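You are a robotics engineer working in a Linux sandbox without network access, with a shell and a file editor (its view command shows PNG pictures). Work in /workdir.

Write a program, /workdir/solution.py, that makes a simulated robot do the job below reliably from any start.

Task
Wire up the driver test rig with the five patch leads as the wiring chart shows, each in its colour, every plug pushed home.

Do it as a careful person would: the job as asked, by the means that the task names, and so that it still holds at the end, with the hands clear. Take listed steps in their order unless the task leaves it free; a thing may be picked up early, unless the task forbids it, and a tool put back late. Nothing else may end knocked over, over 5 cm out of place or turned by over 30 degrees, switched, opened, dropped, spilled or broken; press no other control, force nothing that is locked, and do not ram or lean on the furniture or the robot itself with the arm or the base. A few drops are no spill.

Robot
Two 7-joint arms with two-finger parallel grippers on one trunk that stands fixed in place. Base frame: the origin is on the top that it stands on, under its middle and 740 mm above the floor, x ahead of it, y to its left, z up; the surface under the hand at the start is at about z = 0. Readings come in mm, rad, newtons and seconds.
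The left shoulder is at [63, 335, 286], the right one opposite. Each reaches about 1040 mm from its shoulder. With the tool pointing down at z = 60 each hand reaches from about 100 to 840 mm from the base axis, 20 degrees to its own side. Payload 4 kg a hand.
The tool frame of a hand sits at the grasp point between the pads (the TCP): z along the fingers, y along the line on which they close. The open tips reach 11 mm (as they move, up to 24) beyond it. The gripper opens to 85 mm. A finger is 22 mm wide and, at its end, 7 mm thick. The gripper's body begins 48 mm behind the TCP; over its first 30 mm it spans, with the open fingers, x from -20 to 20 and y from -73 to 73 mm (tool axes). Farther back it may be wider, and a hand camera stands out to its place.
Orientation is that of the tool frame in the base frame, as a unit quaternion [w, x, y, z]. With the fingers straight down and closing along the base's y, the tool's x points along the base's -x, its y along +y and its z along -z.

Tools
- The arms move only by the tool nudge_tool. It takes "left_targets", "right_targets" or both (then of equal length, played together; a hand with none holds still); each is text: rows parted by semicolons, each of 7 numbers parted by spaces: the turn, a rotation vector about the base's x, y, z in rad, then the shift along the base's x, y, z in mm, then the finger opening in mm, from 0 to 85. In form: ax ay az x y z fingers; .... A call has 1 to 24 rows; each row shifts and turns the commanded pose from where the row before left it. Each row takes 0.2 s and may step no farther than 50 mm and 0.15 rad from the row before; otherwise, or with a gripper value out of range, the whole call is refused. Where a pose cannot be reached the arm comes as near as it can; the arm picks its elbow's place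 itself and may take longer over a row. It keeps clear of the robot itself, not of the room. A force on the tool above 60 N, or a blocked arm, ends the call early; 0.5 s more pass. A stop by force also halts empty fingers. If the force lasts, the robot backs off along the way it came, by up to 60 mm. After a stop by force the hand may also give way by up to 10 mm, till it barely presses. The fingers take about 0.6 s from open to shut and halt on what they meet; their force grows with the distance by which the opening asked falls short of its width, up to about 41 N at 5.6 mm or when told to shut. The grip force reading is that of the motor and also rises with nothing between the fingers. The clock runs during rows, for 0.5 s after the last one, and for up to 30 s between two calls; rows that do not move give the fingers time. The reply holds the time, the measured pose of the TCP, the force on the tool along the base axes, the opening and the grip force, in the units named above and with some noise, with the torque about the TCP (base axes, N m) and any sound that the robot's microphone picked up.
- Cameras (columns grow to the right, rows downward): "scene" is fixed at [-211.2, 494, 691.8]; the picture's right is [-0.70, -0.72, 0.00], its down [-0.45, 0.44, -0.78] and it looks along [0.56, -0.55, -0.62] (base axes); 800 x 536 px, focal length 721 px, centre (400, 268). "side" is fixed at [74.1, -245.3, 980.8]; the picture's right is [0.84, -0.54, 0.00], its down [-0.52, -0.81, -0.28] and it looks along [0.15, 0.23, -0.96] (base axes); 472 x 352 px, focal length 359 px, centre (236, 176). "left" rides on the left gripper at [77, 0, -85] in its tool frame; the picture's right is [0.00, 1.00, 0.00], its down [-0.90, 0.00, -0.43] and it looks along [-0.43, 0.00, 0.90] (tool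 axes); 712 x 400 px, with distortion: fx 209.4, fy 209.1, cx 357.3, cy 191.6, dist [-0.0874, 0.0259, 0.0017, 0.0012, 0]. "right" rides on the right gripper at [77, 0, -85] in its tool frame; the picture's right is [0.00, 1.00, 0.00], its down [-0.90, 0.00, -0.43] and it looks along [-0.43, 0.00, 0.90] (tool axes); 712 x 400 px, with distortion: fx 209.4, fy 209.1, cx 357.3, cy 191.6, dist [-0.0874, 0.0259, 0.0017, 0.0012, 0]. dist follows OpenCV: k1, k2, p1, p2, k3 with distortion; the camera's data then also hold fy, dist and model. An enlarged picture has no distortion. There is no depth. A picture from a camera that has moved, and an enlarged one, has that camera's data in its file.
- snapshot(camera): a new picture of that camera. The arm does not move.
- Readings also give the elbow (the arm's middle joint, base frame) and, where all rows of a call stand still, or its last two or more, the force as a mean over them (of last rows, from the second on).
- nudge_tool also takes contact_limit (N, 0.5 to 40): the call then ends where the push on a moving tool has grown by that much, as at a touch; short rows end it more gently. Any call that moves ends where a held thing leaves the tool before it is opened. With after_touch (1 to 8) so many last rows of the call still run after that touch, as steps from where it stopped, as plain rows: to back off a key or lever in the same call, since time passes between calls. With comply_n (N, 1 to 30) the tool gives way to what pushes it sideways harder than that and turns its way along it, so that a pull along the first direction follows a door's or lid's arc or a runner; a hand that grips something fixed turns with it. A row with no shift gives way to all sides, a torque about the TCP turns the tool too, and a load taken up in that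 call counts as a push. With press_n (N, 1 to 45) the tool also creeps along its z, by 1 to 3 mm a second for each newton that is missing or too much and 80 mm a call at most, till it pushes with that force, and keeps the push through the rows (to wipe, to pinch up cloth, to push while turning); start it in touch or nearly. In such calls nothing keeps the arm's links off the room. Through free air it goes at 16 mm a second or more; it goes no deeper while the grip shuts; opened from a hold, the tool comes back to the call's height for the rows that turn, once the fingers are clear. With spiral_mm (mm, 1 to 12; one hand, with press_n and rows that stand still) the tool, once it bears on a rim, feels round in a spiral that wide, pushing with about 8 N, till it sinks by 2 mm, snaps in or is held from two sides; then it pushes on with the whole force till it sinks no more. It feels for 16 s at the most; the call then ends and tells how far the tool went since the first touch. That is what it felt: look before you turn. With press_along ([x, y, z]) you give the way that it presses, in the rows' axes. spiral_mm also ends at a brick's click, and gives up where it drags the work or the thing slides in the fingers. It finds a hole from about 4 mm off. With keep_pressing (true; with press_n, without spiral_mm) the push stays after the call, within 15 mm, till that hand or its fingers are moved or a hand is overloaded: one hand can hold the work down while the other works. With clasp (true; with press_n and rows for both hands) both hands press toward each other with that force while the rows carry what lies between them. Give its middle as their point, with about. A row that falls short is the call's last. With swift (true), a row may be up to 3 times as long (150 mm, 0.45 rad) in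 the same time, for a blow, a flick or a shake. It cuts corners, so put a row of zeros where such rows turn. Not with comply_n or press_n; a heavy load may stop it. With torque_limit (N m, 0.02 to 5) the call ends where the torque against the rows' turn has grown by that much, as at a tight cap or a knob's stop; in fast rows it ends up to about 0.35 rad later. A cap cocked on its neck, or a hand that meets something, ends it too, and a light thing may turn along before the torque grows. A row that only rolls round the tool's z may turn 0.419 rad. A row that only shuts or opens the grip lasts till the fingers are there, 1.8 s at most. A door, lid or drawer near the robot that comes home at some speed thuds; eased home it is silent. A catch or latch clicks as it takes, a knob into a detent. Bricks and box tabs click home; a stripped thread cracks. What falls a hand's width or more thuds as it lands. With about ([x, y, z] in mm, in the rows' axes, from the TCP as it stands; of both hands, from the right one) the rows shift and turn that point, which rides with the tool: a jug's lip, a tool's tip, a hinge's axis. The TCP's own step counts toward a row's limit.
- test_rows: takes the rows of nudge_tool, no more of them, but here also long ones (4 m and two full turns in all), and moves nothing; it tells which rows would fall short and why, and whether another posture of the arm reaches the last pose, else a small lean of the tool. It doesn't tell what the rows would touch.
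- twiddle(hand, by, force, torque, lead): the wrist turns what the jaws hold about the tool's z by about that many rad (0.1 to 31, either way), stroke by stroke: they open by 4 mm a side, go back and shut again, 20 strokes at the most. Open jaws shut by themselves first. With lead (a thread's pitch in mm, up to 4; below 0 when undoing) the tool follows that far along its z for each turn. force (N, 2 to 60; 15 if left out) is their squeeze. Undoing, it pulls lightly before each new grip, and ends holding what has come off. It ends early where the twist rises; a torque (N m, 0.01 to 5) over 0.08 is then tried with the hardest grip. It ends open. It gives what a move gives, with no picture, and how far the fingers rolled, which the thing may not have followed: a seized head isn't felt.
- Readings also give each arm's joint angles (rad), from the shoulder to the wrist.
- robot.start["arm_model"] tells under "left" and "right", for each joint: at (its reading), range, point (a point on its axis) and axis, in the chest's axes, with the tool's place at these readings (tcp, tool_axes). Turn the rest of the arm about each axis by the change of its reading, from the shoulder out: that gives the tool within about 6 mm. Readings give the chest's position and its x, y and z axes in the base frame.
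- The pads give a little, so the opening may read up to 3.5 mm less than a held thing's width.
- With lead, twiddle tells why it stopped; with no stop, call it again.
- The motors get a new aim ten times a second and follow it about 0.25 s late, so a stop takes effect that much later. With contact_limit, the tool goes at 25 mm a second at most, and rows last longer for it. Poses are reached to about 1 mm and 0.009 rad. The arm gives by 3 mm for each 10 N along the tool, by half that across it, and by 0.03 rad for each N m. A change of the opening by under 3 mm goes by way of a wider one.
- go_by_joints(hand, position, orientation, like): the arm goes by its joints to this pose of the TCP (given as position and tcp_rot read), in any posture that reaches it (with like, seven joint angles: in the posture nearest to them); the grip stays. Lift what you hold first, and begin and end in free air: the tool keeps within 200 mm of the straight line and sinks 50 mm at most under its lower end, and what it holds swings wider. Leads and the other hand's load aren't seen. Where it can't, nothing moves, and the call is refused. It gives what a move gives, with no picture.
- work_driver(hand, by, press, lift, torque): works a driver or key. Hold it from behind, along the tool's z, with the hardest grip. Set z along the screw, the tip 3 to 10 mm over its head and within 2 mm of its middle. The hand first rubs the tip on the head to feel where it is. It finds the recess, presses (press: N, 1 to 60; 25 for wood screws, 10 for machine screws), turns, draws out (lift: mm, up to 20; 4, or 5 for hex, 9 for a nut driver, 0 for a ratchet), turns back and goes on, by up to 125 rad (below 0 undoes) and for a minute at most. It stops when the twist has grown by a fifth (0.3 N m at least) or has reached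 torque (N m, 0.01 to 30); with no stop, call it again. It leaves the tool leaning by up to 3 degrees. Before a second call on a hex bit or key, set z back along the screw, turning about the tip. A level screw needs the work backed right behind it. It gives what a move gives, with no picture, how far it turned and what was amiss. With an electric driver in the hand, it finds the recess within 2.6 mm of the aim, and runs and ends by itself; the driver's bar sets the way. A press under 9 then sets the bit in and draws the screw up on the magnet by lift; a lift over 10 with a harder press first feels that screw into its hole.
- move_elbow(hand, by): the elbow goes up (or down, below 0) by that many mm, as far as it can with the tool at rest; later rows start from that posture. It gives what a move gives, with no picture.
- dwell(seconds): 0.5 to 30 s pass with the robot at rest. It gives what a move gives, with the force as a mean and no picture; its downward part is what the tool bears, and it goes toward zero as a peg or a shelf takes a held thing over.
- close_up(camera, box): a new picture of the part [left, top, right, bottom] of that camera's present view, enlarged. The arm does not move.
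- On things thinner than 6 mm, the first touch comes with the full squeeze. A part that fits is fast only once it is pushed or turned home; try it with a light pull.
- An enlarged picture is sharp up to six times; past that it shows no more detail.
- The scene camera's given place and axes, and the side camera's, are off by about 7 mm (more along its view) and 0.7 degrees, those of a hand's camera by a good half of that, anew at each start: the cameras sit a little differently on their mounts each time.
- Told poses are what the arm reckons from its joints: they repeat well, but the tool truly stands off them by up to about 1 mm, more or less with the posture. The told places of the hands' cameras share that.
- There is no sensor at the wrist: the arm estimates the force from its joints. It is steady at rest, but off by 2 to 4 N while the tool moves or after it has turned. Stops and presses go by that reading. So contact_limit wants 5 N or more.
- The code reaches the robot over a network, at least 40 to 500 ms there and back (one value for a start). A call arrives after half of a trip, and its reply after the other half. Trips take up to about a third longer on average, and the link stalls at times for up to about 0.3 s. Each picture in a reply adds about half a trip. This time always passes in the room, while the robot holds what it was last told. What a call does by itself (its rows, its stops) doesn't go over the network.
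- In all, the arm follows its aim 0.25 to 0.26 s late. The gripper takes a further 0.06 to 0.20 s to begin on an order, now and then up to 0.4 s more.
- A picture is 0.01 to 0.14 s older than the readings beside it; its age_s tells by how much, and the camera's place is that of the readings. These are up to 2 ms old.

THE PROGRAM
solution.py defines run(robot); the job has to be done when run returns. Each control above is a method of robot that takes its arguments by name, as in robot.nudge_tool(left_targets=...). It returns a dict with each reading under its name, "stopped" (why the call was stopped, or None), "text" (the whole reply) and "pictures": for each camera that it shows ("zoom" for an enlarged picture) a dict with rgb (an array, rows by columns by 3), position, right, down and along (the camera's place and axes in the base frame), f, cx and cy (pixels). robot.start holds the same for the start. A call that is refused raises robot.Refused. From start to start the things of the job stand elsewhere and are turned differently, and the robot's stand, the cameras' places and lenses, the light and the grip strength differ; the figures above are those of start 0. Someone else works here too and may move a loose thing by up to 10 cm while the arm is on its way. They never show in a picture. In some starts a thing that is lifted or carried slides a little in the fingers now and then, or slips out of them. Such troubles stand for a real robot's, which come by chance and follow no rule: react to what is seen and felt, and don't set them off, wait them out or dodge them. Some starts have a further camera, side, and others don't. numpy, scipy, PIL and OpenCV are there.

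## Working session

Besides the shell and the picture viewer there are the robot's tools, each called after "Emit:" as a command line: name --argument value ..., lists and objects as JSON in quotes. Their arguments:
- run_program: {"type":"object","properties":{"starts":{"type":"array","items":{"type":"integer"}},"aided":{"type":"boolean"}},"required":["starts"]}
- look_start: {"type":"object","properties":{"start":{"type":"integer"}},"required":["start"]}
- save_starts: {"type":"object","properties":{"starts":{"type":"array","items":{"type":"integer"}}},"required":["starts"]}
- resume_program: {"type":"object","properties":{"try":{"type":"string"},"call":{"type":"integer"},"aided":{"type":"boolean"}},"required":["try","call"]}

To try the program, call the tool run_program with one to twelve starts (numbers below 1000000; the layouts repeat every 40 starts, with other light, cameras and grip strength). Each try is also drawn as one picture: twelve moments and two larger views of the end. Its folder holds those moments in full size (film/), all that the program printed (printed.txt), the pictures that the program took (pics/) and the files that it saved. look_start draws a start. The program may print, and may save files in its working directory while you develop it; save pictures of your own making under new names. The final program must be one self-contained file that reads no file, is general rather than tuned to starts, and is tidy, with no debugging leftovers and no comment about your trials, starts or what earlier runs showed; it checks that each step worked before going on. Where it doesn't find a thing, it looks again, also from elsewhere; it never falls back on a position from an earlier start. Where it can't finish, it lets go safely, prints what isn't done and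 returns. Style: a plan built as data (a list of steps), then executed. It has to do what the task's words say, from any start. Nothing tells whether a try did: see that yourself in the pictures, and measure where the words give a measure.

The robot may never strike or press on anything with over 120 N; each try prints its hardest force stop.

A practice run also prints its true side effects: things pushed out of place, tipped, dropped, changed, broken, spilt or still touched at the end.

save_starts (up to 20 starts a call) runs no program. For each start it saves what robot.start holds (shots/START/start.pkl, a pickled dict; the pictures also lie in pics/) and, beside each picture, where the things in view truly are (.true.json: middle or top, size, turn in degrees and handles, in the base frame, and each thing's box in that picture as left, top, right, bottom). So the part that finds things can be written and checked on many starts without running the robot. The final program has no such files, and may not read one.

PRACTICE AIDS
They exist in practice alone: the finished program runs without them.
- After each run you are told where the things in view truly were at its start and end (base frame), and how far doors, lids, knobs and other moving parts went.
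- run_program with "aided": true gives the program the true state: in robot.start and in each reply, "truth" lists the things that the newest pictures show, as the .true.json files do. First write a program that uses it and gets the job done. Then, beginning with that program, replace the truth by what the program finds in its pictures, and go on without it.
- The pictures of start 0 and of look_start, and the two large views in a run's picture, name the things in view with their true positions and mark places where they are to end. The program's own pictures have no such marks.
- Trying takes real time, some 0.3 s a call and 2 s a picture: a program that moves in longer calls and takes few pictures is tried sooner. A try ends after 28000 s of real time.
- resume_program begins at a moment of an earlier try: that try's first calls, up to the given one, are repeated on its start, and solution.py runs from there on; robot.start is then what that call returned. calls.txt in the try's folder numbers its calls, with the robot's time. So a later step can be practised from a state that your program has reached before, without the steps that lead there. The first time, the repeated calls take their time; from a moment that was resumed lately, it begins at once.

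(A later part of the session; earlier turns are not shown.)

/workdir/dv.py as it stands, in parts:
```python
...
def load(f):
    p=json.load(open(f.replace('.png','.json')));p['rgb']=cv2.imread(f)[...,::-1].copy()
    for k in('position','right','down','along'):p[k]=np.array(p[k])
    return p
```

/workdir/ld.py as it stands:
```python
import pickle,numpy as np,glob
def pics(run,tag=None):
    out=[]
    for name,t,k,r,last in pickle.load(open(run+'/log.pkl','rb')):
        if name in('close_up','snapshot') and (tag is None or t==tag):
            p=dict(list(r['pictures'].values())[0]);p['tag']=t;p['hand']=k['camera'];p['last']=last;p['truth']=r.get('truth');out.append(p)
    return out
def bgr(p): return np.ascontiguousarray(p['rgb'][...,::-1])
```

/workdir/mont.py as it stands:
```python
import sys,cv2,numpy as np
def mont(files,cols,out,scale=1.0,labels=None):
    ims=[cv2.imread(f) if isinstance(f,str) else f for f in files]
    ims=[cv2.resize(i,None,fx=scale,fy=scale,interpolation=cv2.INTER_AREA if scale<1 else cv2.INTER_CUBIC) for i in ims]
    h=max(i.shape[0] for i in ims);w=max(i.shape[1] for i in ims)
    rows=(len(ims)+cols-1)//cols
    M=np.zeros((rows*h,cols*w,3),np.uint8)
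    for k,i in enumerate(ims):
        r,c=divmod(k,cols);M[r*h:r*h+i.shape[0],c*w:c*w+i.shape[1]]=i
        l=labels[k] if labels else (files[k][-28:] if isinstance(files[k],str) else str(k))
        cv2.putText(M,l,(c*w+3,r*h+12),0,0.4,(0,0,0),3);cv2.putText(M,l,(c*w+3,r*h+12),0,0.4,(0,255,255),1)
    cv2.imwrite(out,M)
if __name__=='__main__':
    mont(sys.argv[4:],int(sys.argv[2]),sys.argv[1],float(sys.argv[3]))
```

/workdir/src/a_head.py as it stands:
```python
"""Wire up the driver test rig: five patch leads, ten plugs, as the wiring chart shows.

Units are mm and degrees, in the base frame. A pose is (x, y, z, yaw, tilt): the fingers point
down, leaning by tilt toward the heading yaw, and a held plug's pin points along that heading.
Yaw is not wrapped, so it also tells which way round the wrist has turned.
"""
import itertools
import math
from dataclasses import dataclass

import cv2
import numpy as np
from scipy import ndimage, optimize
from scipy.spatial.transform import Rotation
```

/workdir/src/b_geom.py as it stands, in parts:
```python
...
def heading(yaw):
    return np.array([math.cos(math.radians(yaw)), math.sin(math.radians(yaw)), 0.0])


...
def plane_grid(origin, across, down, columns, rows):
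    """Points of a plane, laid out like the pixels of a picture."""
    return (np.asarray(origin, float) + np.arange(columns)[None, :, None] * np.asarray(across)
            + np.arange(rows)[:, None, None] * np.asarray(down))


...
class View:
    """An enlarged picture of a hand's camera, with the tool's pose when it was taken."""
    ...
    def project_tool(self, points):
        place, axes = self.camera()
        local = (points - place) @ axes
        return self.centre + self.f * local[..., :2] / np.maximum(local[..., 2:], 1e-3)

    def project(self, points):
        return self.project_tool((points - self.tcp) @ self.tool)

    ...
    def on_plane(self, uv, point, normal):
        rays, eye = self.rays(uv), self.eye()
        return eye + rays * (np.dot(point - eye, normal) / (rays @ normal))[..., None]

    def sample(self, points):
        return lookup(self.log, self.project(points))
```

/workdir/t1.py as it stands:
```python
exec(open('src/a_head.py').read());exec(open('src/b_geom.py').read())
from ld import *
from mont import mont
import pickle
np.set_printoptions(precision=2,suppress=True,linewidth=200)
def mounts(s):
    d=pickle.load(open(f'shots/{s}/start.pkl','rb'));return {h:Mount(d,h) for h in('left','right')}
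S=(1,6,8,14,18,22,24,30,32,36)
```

View /workdir/tmp/m.png

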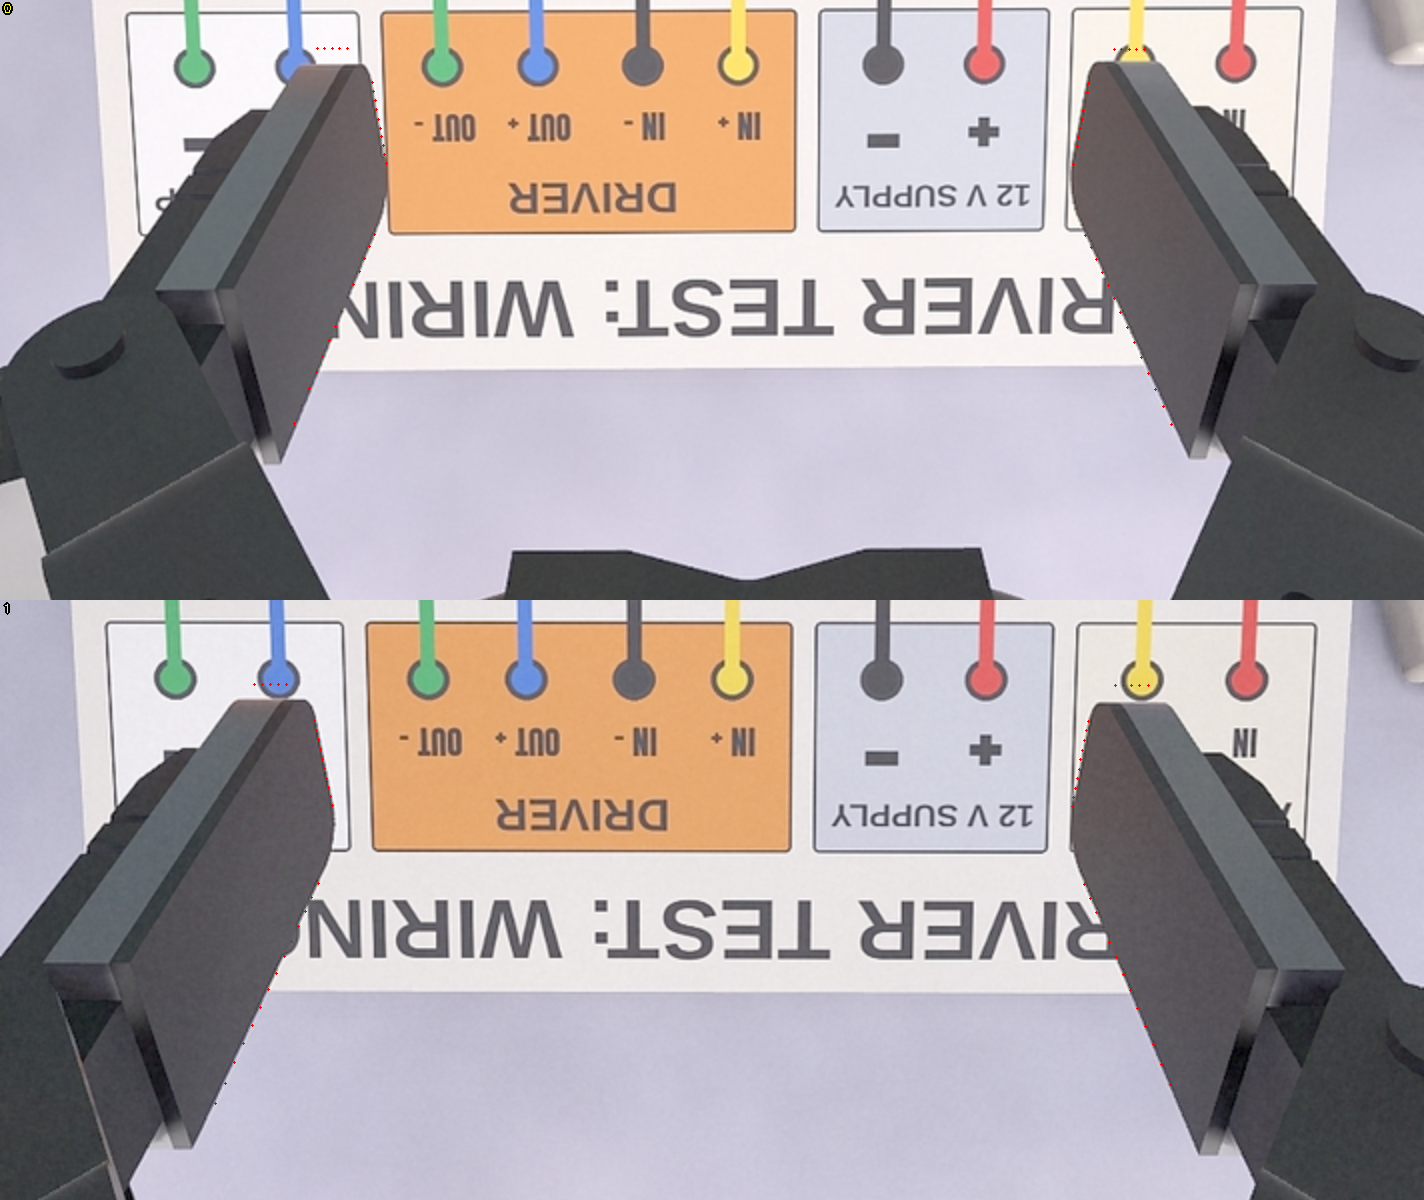

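```bash
cd /workdir; cat > src/c_rig.py <<'E'

# ---------------------------------------------------------------- the fingers, the sockets and the chart

SOCKET_COUNT = 10
DISC_RADIUS = 9.0
RING_RADIUS = 2.7
UP = np.array([0.0, 0.0, 1.0])


@dataclass
class Rig:
    """The row of box faces: a point of it at socket height, the way into it, the sockets along it."""
    origin: np.ndarray
    yaw: float
    along: np.ndarray = None

    @property
    def inward(self):
        return heading(self.yaw)

    @property
    def left(self):
        return heading(self.yaw + 90)

    def socket(self, index):
        return self.origin + self.along[index] * self.left

    def point(self, before, along, z):
        """The place that far before the faces and that far along the row."""
        return np.append((self.origin - before * self.inward + along * self.left)[:2], z)

    def local(self, points):
        """How far points lie before the faces and along the row."""
        offset = np.asarray(points)[..., :2] - self.origin[:2]
        return -offset @ self.inward[:2], offset @ self.left[:2]


class FingerOutline:
    """The edges of the two open fingers against a bright ground: they show where the camera sits."""

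    def __init__(self, view, gap):
        y = gap / 2
        edges = [((10, y + 2, 8.6), (10, y + 5.5, 8.6), 6), ((5, y, 11), (-5, y, 11), 10), ((-11, y, 3), (-11, y, -22), 14)]
        one = np.vstack([np.linspace(*edge) for edge in edges])
        self.view, self.points = view, np.vstack([one, one * [1, -1, 1]])
        bright = cv2.GaussianBlur(view.rgb.max(2), (0, 0), 0.8)
        level = 0.45 * np.percentile(bright, 15) + 0.45 * np.percentile(bright, 75)
        dark = cv2.morphologyEx((bright < level).astype(np.uint8), cv2.MORPH_OPEN, np.ones((5, 5), np.uint8)) > 0
        signed = np.where(dark, 0.5 - ndimage.distance_transform_edt(dark), ndimage.distance_transform_edt(~dark) - 0.5)
        self.distance = cv2.GaussianBlur(signed.astype(np.float32), (0, 0), 1.0)

    def misfit(self, shift=0.0):
        uv = self.view.project_tool(self.points - shift)
        return ndimage.map_coordinates(self.distance, [uv[..., 1], uv[..., 0]], order=1, cval=20.0)

    def place_camera(self):
        shifts = np.array(list(itertools.product(np.arange(-14.0, 14.1), repeat=3)))
        best = shifts[np.minimum(np.abs(self.misfit(shifts[:, None])), 5.0).mean(1).argmin()]
        self.view.mount.shift = self.view.mount.shift + optimize.least_squares(self.misfit, best, loss="cauchy").x
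        return np.median(np.abs(self.misfit())) < 1.5


def annulus(inner, outer, scale):
    reach = int(outer / scale) + 1
    radius = scale * np.hypot(*np.mgrid[-reach:reach + 1, -reach:reach + 1])
    kernel = ((radius >= inner) & (radius <= outer)).astype(np.float32)
    return kernel / kernel.sum()


def face_picture(view, rig, along, height, scale):
    """The plane of the faces between two places along the row, seen from straight before it."""
    corner = rig.origin + along[1] * rig.left + height * UP
    grid = plane_grid(corner, -scale * rig.left, -scale * UP, int((along[1] - along[0]) / scale), int(2 * height / scale))
    return view.sample(grid), grid


def find_driver(views):
    """A first idea of the rig, from the foot of the orange driver box."""
    scale = 2.0
    grid = plane_grid((250, -330, 0), (0, scale, 0), (scale, 0, 0), 330, 140)
    found = np.zeros(grid.shape[:2], bool)
    for view in views:
        red, green, blue = np.moveaxis(np.nan_to_num(view.sample(grid)), -1, 0)
        found |= (red - green > 0.3) & (green - blue > 0.25) & (red - green < 1.1)
    found = ndimage.binary_opening(found, np.ones((4, 12)))
    labels, count = ndimage.label(ndimage.binary_closing(found, np.ones((1, 12))))
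    for label in sorted(range(1, count + 1), key=lambda label: -np.sum(labels == label)):
        points = grid[labels == label]
        front = np.percentile(points[:, 0], 3)
        low, high = np.percentile(points[points[:, 0] < front + 14, 1], [1, 99])
        if 165 < high - low < 250:
            return Rig(np.array([front, (low + high) / 2 + 65, 36.0]), 0.0)
    return None


def disc_centre(view, rig, guess):
    """The middle of a socket's disc in the picture, from a circle fitted to its rim."""
    angles = np.linspace(0, 2 * np.pi, 48, endpoint=False)
    spokes = np.cos(angles)[:, None] * rig.left + np.sin(angles)[:, None] * UP
    radii = np.arange(5.5, 12.6, 0.2)
    for _ in range(2):
        profile = view.sample(guess + spokes[:, None] * radii[:, None])
        step = np.nan_to_num(np.linalg.norm(np.exp(profile[:, 4:] / 2) - np.exp(profile[:, :-4] / 2), axis=2)) ** 3
        rim = (step * radii[2:-2]).sum(1) / (step.sum(1) + 1e-9)
        terms = np.c_[np.cos(angles), np.sin(angles), np.ones(48), np.cos(2 * angles)]
        fit = optimize.least_squares(lambda x: terms @ x - rim, [0, 0, DISC_RADIUS, 0], loss="cauchy", f_scale=0.2)
        guess = guess + fit.x[0] * rig.left + fit.x[1] * UP
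    good = np.median(np.abs(fit.fun)) < 0.25 and abs(fit.x[2] - DISC_RADIUS) < 1.2
    return view.project(guess) if good else None


def find_discs(view, rig):
    """Where the picture shows sockets: an even disc of the right size on an even face of another colour."""
    scale = 0.5
    picture, grid = face_picture(view, rig, (-340, 340), 32, scale)
    seen = np.isfinite(picture[..., 0])
    picture = np.nan_to_num(picture)
    means, spread = [], 0.0
    for kernel in (annulus(4.5, 7.5, scale), annulus(10.5, 12.5, scale)):
        means.append(cv2.filter2D(picture, -1, kernel))
        spread = spread + np.maximum(cv2.filter2D(picture ** 2, -1, kernel) - means[-1] ** 2, 0).sum(2)
    score = np.linalg.norm(means[0] - means[1], axis=2) / np.sqrt(spread + 0.01)
    score[ndimage.minimum_filter(seen, 49, mode="constant") == 0] = 0
    peaks = (score > 1.5) & (score == ndimage.maximum_filter(score, 61))
    return [uv for uv in (disc_centre(view, rig, place) for place in grid[peaks]) if uv is not None]


def measure_rig(views, rough, outline):
    """Fit the rig and the camera's mount to the sockets seen from several places, and to the fingers."""
    seen = [(view, uv) for view in views for uv in find_discs(view, rough)]
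    if len(seen) < SOCKET_COUNT:
        return None
    places = np.array([view.on_plane(uv, rough.origin, rough.inward) for view, uv in seen])
    keep = np.flatnonzero(np.abs(places[:, 2] - np.median(places[:, 2])) < 14)
    along = rough.local(places)[1]
    keep = keep[np.argsort(-along[keep])]
    groups = np.split(keep, np.flatnonzero(-np.diff(along[keep]) > 20) + 1)
    if len(groups) != SOCKET_COUNT:
        return None
    mount = views[0].mount

    def rig_of(x):
        return Rig(rough.point(x[6], 0.0, x[7]), rough.yaw + x[8], x[9:])

    def misfit(x):
        mount.shift, mount.turn, rig = x[:3], np.radians(x[3:6]), rig_of(x)
        sockets = [seen[i][0].project(rig.socket(k)) - seen[i][1] for k, group in enumerate(groups) for i in group]
        return np.concatenate([np.ravel(sockets), outline.misfit(), x[3:6] / 0.3])

    first = np.r_[mount.shift, np.degrees(mount.turn), 0, rough.origin[2], 0, [along[g].mean() for g in groups]]
    best = optimize.least_squares(misfit, first, loss="soft_l1").x
    errors = misfit(best)[:2 * len(keep)]
    rig = rig_of(best)
    middle = (rig.along[0] + rig.along[-1]) / 2
    good = np.percentile(np.abs(errors), 90) < 3.0 and np.all(np.abs(np.diff(rig.along) + 65) < 35)
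    return Rig(rig.origin + middle * rig.left, rig.yaw, rig.along - middle) if good else None

E
cat > t3.py <<'E'
exec(open('t1.py').read());exec(open('src/c_rig.py').read())
import time
RIG={}
for s in S:
  M=mounts(s);P=pics(f'runs/007_start{s}');ch=[t for p in P for t in p['truth'] if t['name']=='wiring chart'][0]
  for h in M:
    t0=time.process_time()
    p=[p for p in P if p['tag']=='fingers' and p['hand']==h][0]
    if h=='left': rough=find_driver([View(p,M[h]) for p in P if p['tag']=='over'])
    o=FingerOutline(View(p,M[h]),p['last'][h+'_finger_gap']);ok=o.place_camera();sh=M[h].shift.copy()
    V=[View(p,M[h]) for p in P if p['tag']=='rig' and p['hand']==h]
    n=[len(find_discs(v,rough)) for v in V]
    rig=measure_rig(V,rough,o)
    if rig is None: print(s,h,ok,n,'FAIL',rough);continue
    print(s,h[0],ok,n,'rough',np.round(rough.origin-rig.origin)[:2],'sh',sh,M[h].shift-sh,'turn',np.degrees(M[h].turn),'rig',rig.origin-[*ch['centre'][:2],0],'%.2f'%rig.yaw,ch['yaw'],'%.2f'%np.median(abs(o.misfit())),'%.1fs'%(time.process_time()-t0))
    if h=='left':print('     ',np.round(rig.along,1))
    RIG[s,h]=(rig.origin,rig.yaw,rig.along,M[h].shift,M[h].turn)
pickle.dump(RIG,open('tmp/rig7.pkl','wb'))
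E
python3 t3.py
```

```text
Traceback (most recent call last):
  File "/workdir/t3.py", line 12, in <module>
    n=[len(find_discs(v,rough)) for v in V]
           ~~~~~~~~~~^^^^^^^^^
  File "<string>", line 115, in find_discs
  File "<string>", line 72, in face_picture
AttributeError: 'NoneType' object has no attribute 'origin'
```

```bash
cd /workdir; cat > t4.py <<'E'
exec(open('t1.py').read());exec(open('src/c_rig.py').read())
ims=[]
for s in S[:8]:
  M=mounts(s);P=pics(f'runs/007_start{s}','over')
  grid = plane_grid((250, -330, 0), (0, 2, 0), (2, 0, 0), 330, 140)
  V=[View(p,M['left']) for p in P]
  L=np.nanmean([v.sample(grid) for v in V],0)
  im=np.nan_to_num(np.exp(L)-6)[...,::-1].clip(0,255).astype('u1').copy()
  r,g,b=np.moveaxis(np.nan_to_num(L),-1,0)
  f=(r-g>0.3)&(g-b>.25)
  print(s,f.sum(),np.median((r-g)[f]),np.median((g-b)[f]),find_driver(V))
  ims.append(im);ims.append(np.dstack([f*255]*3).astype('u1'))
mont(ims,4,'tmp/m.png',1.2)
E
python3 t4.py 2>&1 | grep -v -i warn
```

```text
  L=np.nanmean([v.sample(grid) for v in V],0)
1 1259 0.45298195 0.5360327 None
6 4407 0.46285248 0.49100733 Rig(origin=array([388.  , -37.33,  36.  ]), yaw=0.0, along=None)
8 4617 0.48786163 0.54636 Rig(origin=array([386., -40.,  36.]), yaw=0.0, along=None)
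14 4757 0.5263519 0.5130582 Rig(origin=array([386., 109.,  36.]), yaw=0.0, along=None)
18 1350 0.43351126 0.48005116 Rig(origin=array([430., -92.,  36.]), yaw=0.0, along=None)
22 1297 0.5127921 0.5993779 Rig(origin=array([438.  ,  60.04,  36.  ]), yaw=0.0, along=None)
24 1306 0.5016923 0.55534434 Rig(origin=array([436.,   7.,  36.]), yaw=0.0, along=None)
30 1283 0.46786404 0.5169072 Rig(origin=array([438., -91.,  36.]), yaw=0.0, along=None)
```

View /workdir/tmp/m.png

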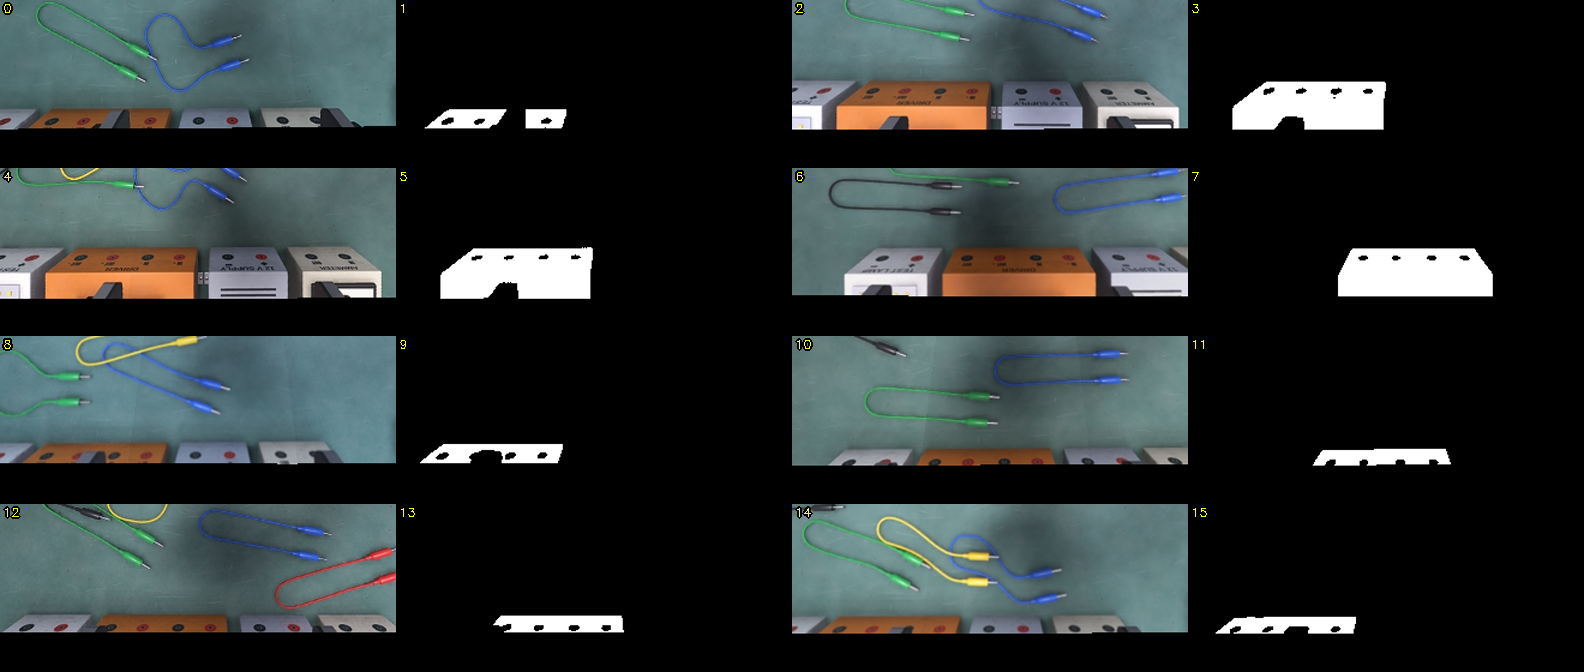

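```bash
cd /workdir; sed -i 's/ndimage.binary_closing(found, np.ones((1, 12)))/ndimage.binary_closing(np.pad(found, 20), np.ones((1, 30)))[20:-20, 20:-20]/' src/c_rig.py; python3 t3.py
```

```text
1 l True [5, 3, 4, 6, 6, 6] rough [-4.  2.] sh [-1.61 -3.89 -7.66] [0.34 0.14 0.41] turn [-0.23  0.01  0.21] rig [-213.15   23.37   36.07] -0.03 -90.0 0.18 1.8s
      [ 267.9  215.9  137.8   85.8   10.9  -38.2  -92.1 -141.2 -216.  -267.9]
1 r True [5, 4, 5, 4, 6, 6] rough [-3.  2.] sh [-1.68  3.91  2.03] [ 0.36 -0.28  0.37] turn [-0.26  0.08 -0.13] rig [-213.8    23.38   36.83] 0.20 -90.0 0.14 1.8s
6 l True [5, 3, 4, 5, 6, 6] rough [3. 0.] sh [-1.76 -0.16 -2.95] [-0.48  0.22 -0.47] turn [ 0.35 -0.15 -0.13] rig [-213.63   22.49   35.6 ] -0.00 -90.0 0.21 1.8s
      [ 268.   216.   138.2   86.2   11.3  -37.8  -91.8 -141.  -216.  -268. ]
6 r True [0, 0, 0, 0, 6, 6] rough [0. 1.] sh [ 5.71 -0.33  1.51] [-0.06 -0.36  0.24] turn [ 0.08 -0.04 -0.41] rig [-211.47   22.12   34.82] 0.04 -90.0 0.10 1.5s
8 l True [5, 3, 4, 6, 6, 6] rough [ 1. -2.] sh [-0.09 -1.38 -7.57] [ 0.21 -0.73  0.22] turn [-0.12  0.39  0.19] rig [-213.69   22.24   35.32] 0.06 -90.0 0.17 1.7s
      [ 268.3  216.4  138.5   86.5   11.6  -37.4  -91.6 -140.7 -216.1 -268.3]
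8 r True [4, 5, 5, 4, 6, 6] rough [-0. -2.] sh [-0.73  1.75  2.48] [0.39 0.13 0.38] turn [-0.31 -0.12 -0.13] rig [-212.99   22.29   35.97] 0.08 -90.0 0.14 1.7s
14 l True [5, 4, 4, 5, 6, 6] rough [ 1. -4.] sh [-5.04  3.74  3.55] [0.35 0.53 0.39] turn [-0.28 -0.2   0.15] rig [-213.52   23.1    35.78] 0.02 -90.0 0.19 1.7s
      [ 268.1  216.   138.    86.    11.   -38.   -92.  -141.  -216.1 -268.1]
14 r True [4, 6, 5, 4, 6, 6] rough [ 1. -4.] sh [ 2.05 -2.03 -5.25] [-0.06  0.86 -0.08] turn [ 0.05 -0.34  0.15] rig [-213.51   22.91   35.99] 0.10 -90.0 0.13 1.8s
18 l True [5, 3, 4, 5, 6, 6] rough [-5. -5.] sh [-4.83  2.43  1.12] [0.91 0.72 0.89] turn [-0.75 -0.21  0.38] rig [-213.9    23.33   36.01] -0.10 -90.0 0.13 1.7s
      [ 267.6  215.6  137.6   85.6   10.8  -38.2  -92.2 -141.1 -215.8 -267.6]
18 r True [0, 0, 0, 0, 6, 6] rough [-1. -3.] sh [ 0.38 -2.63  3.09] [-0.14  0.15 -0.2 ] turn [ 0.12 -0.06  0.02] rig [-218.5    21.25   44.6 ] -0.19 -90.0 0.11 1.5s
22 left True [0, 0, 0, 0, 5, 6] FAIL Rig(origin=array([438.  ,  60.04,  36.  ]), yaw=0.0, along=None)
22 r True [0, 0, 3, 4, 6, 7] rough [ 3. -3.] sh [  5.05   0.36 -10.52] [0.03 0.16 0.  ] turn [-0.01 -0.06  0.04] rig [-207.46   39.64   36.5 ] 0.13 -91.0 0.17 1.7s
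24 l True [5, 3, 4, 5, 6, 6] rough [ 1. -6.] sh [-1.31  2.34 -0.54] [ 0.21 -0.05  0.16] turn [-0.14  0.02  0.01] rig [-213.82   22.98   35.5 ] -0.09 -90.0 0.25 1.7s
      [ 268.2  216.1  138.    85.9   10.9  -38.1  -92.2 -141.2 -216.2 -268.2]
24 r True [0, 0, 0, 0, 6, 6] rough [-1. -4.] sh [ 3.06 -3.16  3.99] [0.19 0.75 0.34] turn [-0.1  -0.16  0.41] rig [-212.46   21.5    34.77] -0.17 -90.0 0.27 1.6s
30 l True [5, 3, 4, 6, 6, 6] rough [ 3. -5.] sh [-0.25 -1.94 -0.79] [-0.29 -0.39 -0.23] turn [0.21 0.23 0.13] rig [-213.64   23.7    35.09] 0.19 -90.0 0.13 1.8s
      [ 268.2  216.2  137.6   85.5   10.6  -38.5  -92.4 -141.3 -216.2 -268.2]
30 r True [0, 3, 0, 0, 6, 6] rough [ 2. -1.] sh [ 4.57  3.11 -3.14] [-0.06 -0.29 -0.09] turn [0.04 0.16 0.08] rig [-212.66   20.01   35.29] 0.21 -90.0 0.17 1.5s
32 left True [0, 0, 0, 0, 6, 5] FAIL Rig(origin=array([442.  ,   9.08,  36.  ]), yaw=0.0, along=None)
32 r True [4, 6, 5, 4, 6, 6] rough [ 6. -4.] sh [-3.44 -2.    3.42] [0.44 0.85 0.41] turn [-0.33 -0.36  0.1 ] rig [-213.19   22.88   35.95] 0.05 -90.0 0.17 1.8s
36 l True [0, 0, 0, 0, 6, 6] rough [-0. -2.] sh [ 1.86 -2.95 -0.25] [ 0.38 -0.35  0.39] turn [-0.27  0.15 -0.03] rig [-206.92   23.88   29.9 ] -0.01 -90.0 0.22 1.6s
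      [ 274.3  221.   141.2   87.9   11.3  -38.9  -94.2 -144.4 -221.3 -274.3]
36 r True [4, 6, 5, 4, 6, 6] rough [6. 0.] sh [-1.33 -2.96  0.4 ] [-0.59 -0.15 -0.47] turn [ 0.34 -0.01 -0.21] rig [-213.03   21.85   35.89] -0.13 -90.0 0.27 2.0s
```

```bash
cd /workdir; cat >> t1.py <<'E'
def cal(s):
    M=mounts(s);R=pickle.load(open('tmp/rig7.pkl','rb'))
    for h in M:
        if (s,h) in R: M[h].shift,M[h].turn=R[s,h][3:]
        else:
            p=[p for p in pics(f'runs/007_start{s}','fingers') if p['hand']==h][0];FingerOutline(View(p,M[h]),85.1).place_camera()
    return M
def show(L): return np.nan_to_num(np.exp(L)-6)[...,::-1].clip(0,255).astype('u1').copy()
E
cat > t5.py <<'E'
exec(open('t1.py').read());exec(open('src/c_rig.py').read())
import collections
F=collections.defaultdict(list);ims=[]
for s in S:
  M=cal(s)
  for p in pics(f'runs/007_start{s}'):
    if p['tag'] not in('over','hover'):continue
    v=View(p,M['left']);mat=np.median(v.log.reshape(-1,3),0)
    for t in p['truth']:
      if 'plug' not in t['name']:continue
      c=np.array(t['centre']);d=heading(t['yaw']+90);n=heading(t['yaw']+180)
      g=plane_grid(c-45*d-16*n,d*.5,n*.5,180,64);L=v.sample(g)
      if np.isnan(L).any():continue
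      D=L-mat;b=np.median(D[24:40,60:112].reshape(-1,3),0);pin=np.median(D[29:35,122:145].reshape(-1,3),0);bg=np.median(np.r_[D[:10],D[-10:]].reshape(-1,3),0)
      f=lambda x:[x[0]-x[1],x[2]-x[1],x.mean()]
      F[t['name'].split()[0]].append(f(b));F['pin'].append(f(pin));F['bg'].append(f(bg))
      if p['tag']=='hover' or 'black' in t['name']:ims.append(show(L))
    F['mat'].append(f(mat))
for k,v in F.items(): print(k,len(v),np.percentile(v,[0,10,50,90,100],axis=0).T.round(2).tolist())
mont(ims[:96],8,'tmp/m.png',1.1)
E
python3 t5.py
```

```text
yellow 54 [[0.15, 0.26, 0.35, 0.43, 0.46], [-1.25, -1.18, -0.98, -0.82, -0.66], [-0.39, -0.19, 0.25, 0.48, 0.52]]
pin 195 [[-0.12, 0.05, 0.17, 0.22, 0.28], [-0.04, 0.01, 0.06, 0.18, 0.25], [-0.53, -0.17, 0.11, 0.38, 0.62]]
bg 195 [[-0.23, -0.09, -0.02, 0.02, 0.07], [-0.15, -0.02, -0.01, 0.06, 0.12], [-0.88, -0.55, -0.14, 0.09, 0.31]]
black 32 [[0.06, 0.14, 0.21, 0.26, 0.26], [0.06, 0.08, 0.13, 0.2, 0.22], [-1.25, -1.06, -0.63, -0.51, -0.16]]
blue 46 [[-0.38, -0.3, -0.25, -0.15, -0.09], [0.5, 0.6, 0.67, 0.71, 0.76], [-0.54, -0.33, -0.12, 0.11, 0.22]]
green 43 [[-0.89, -0.81, -0.64, -0.55, -0.51], [-0.52, -0.51, -0.46, -0.37, -0.34], [-0.7, -0.6, -0.18, 0.06, 0.13]]
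mat 49 [[-0.29, -0.25, -0.19, -0.11, 0.04], [-0.1, -0.04, 0.01, 0.05, 0.08], [4.41, 4.6, 4.76, 4.87, 4.94]]
red 20 [[1.19, 1.23, 1.34, 1.38, 1.43], [0.02, 0.02, 0.03, 0.05, 0.06], [-0.29, -0.21, -0.15, -0.1, 0.01]]
```

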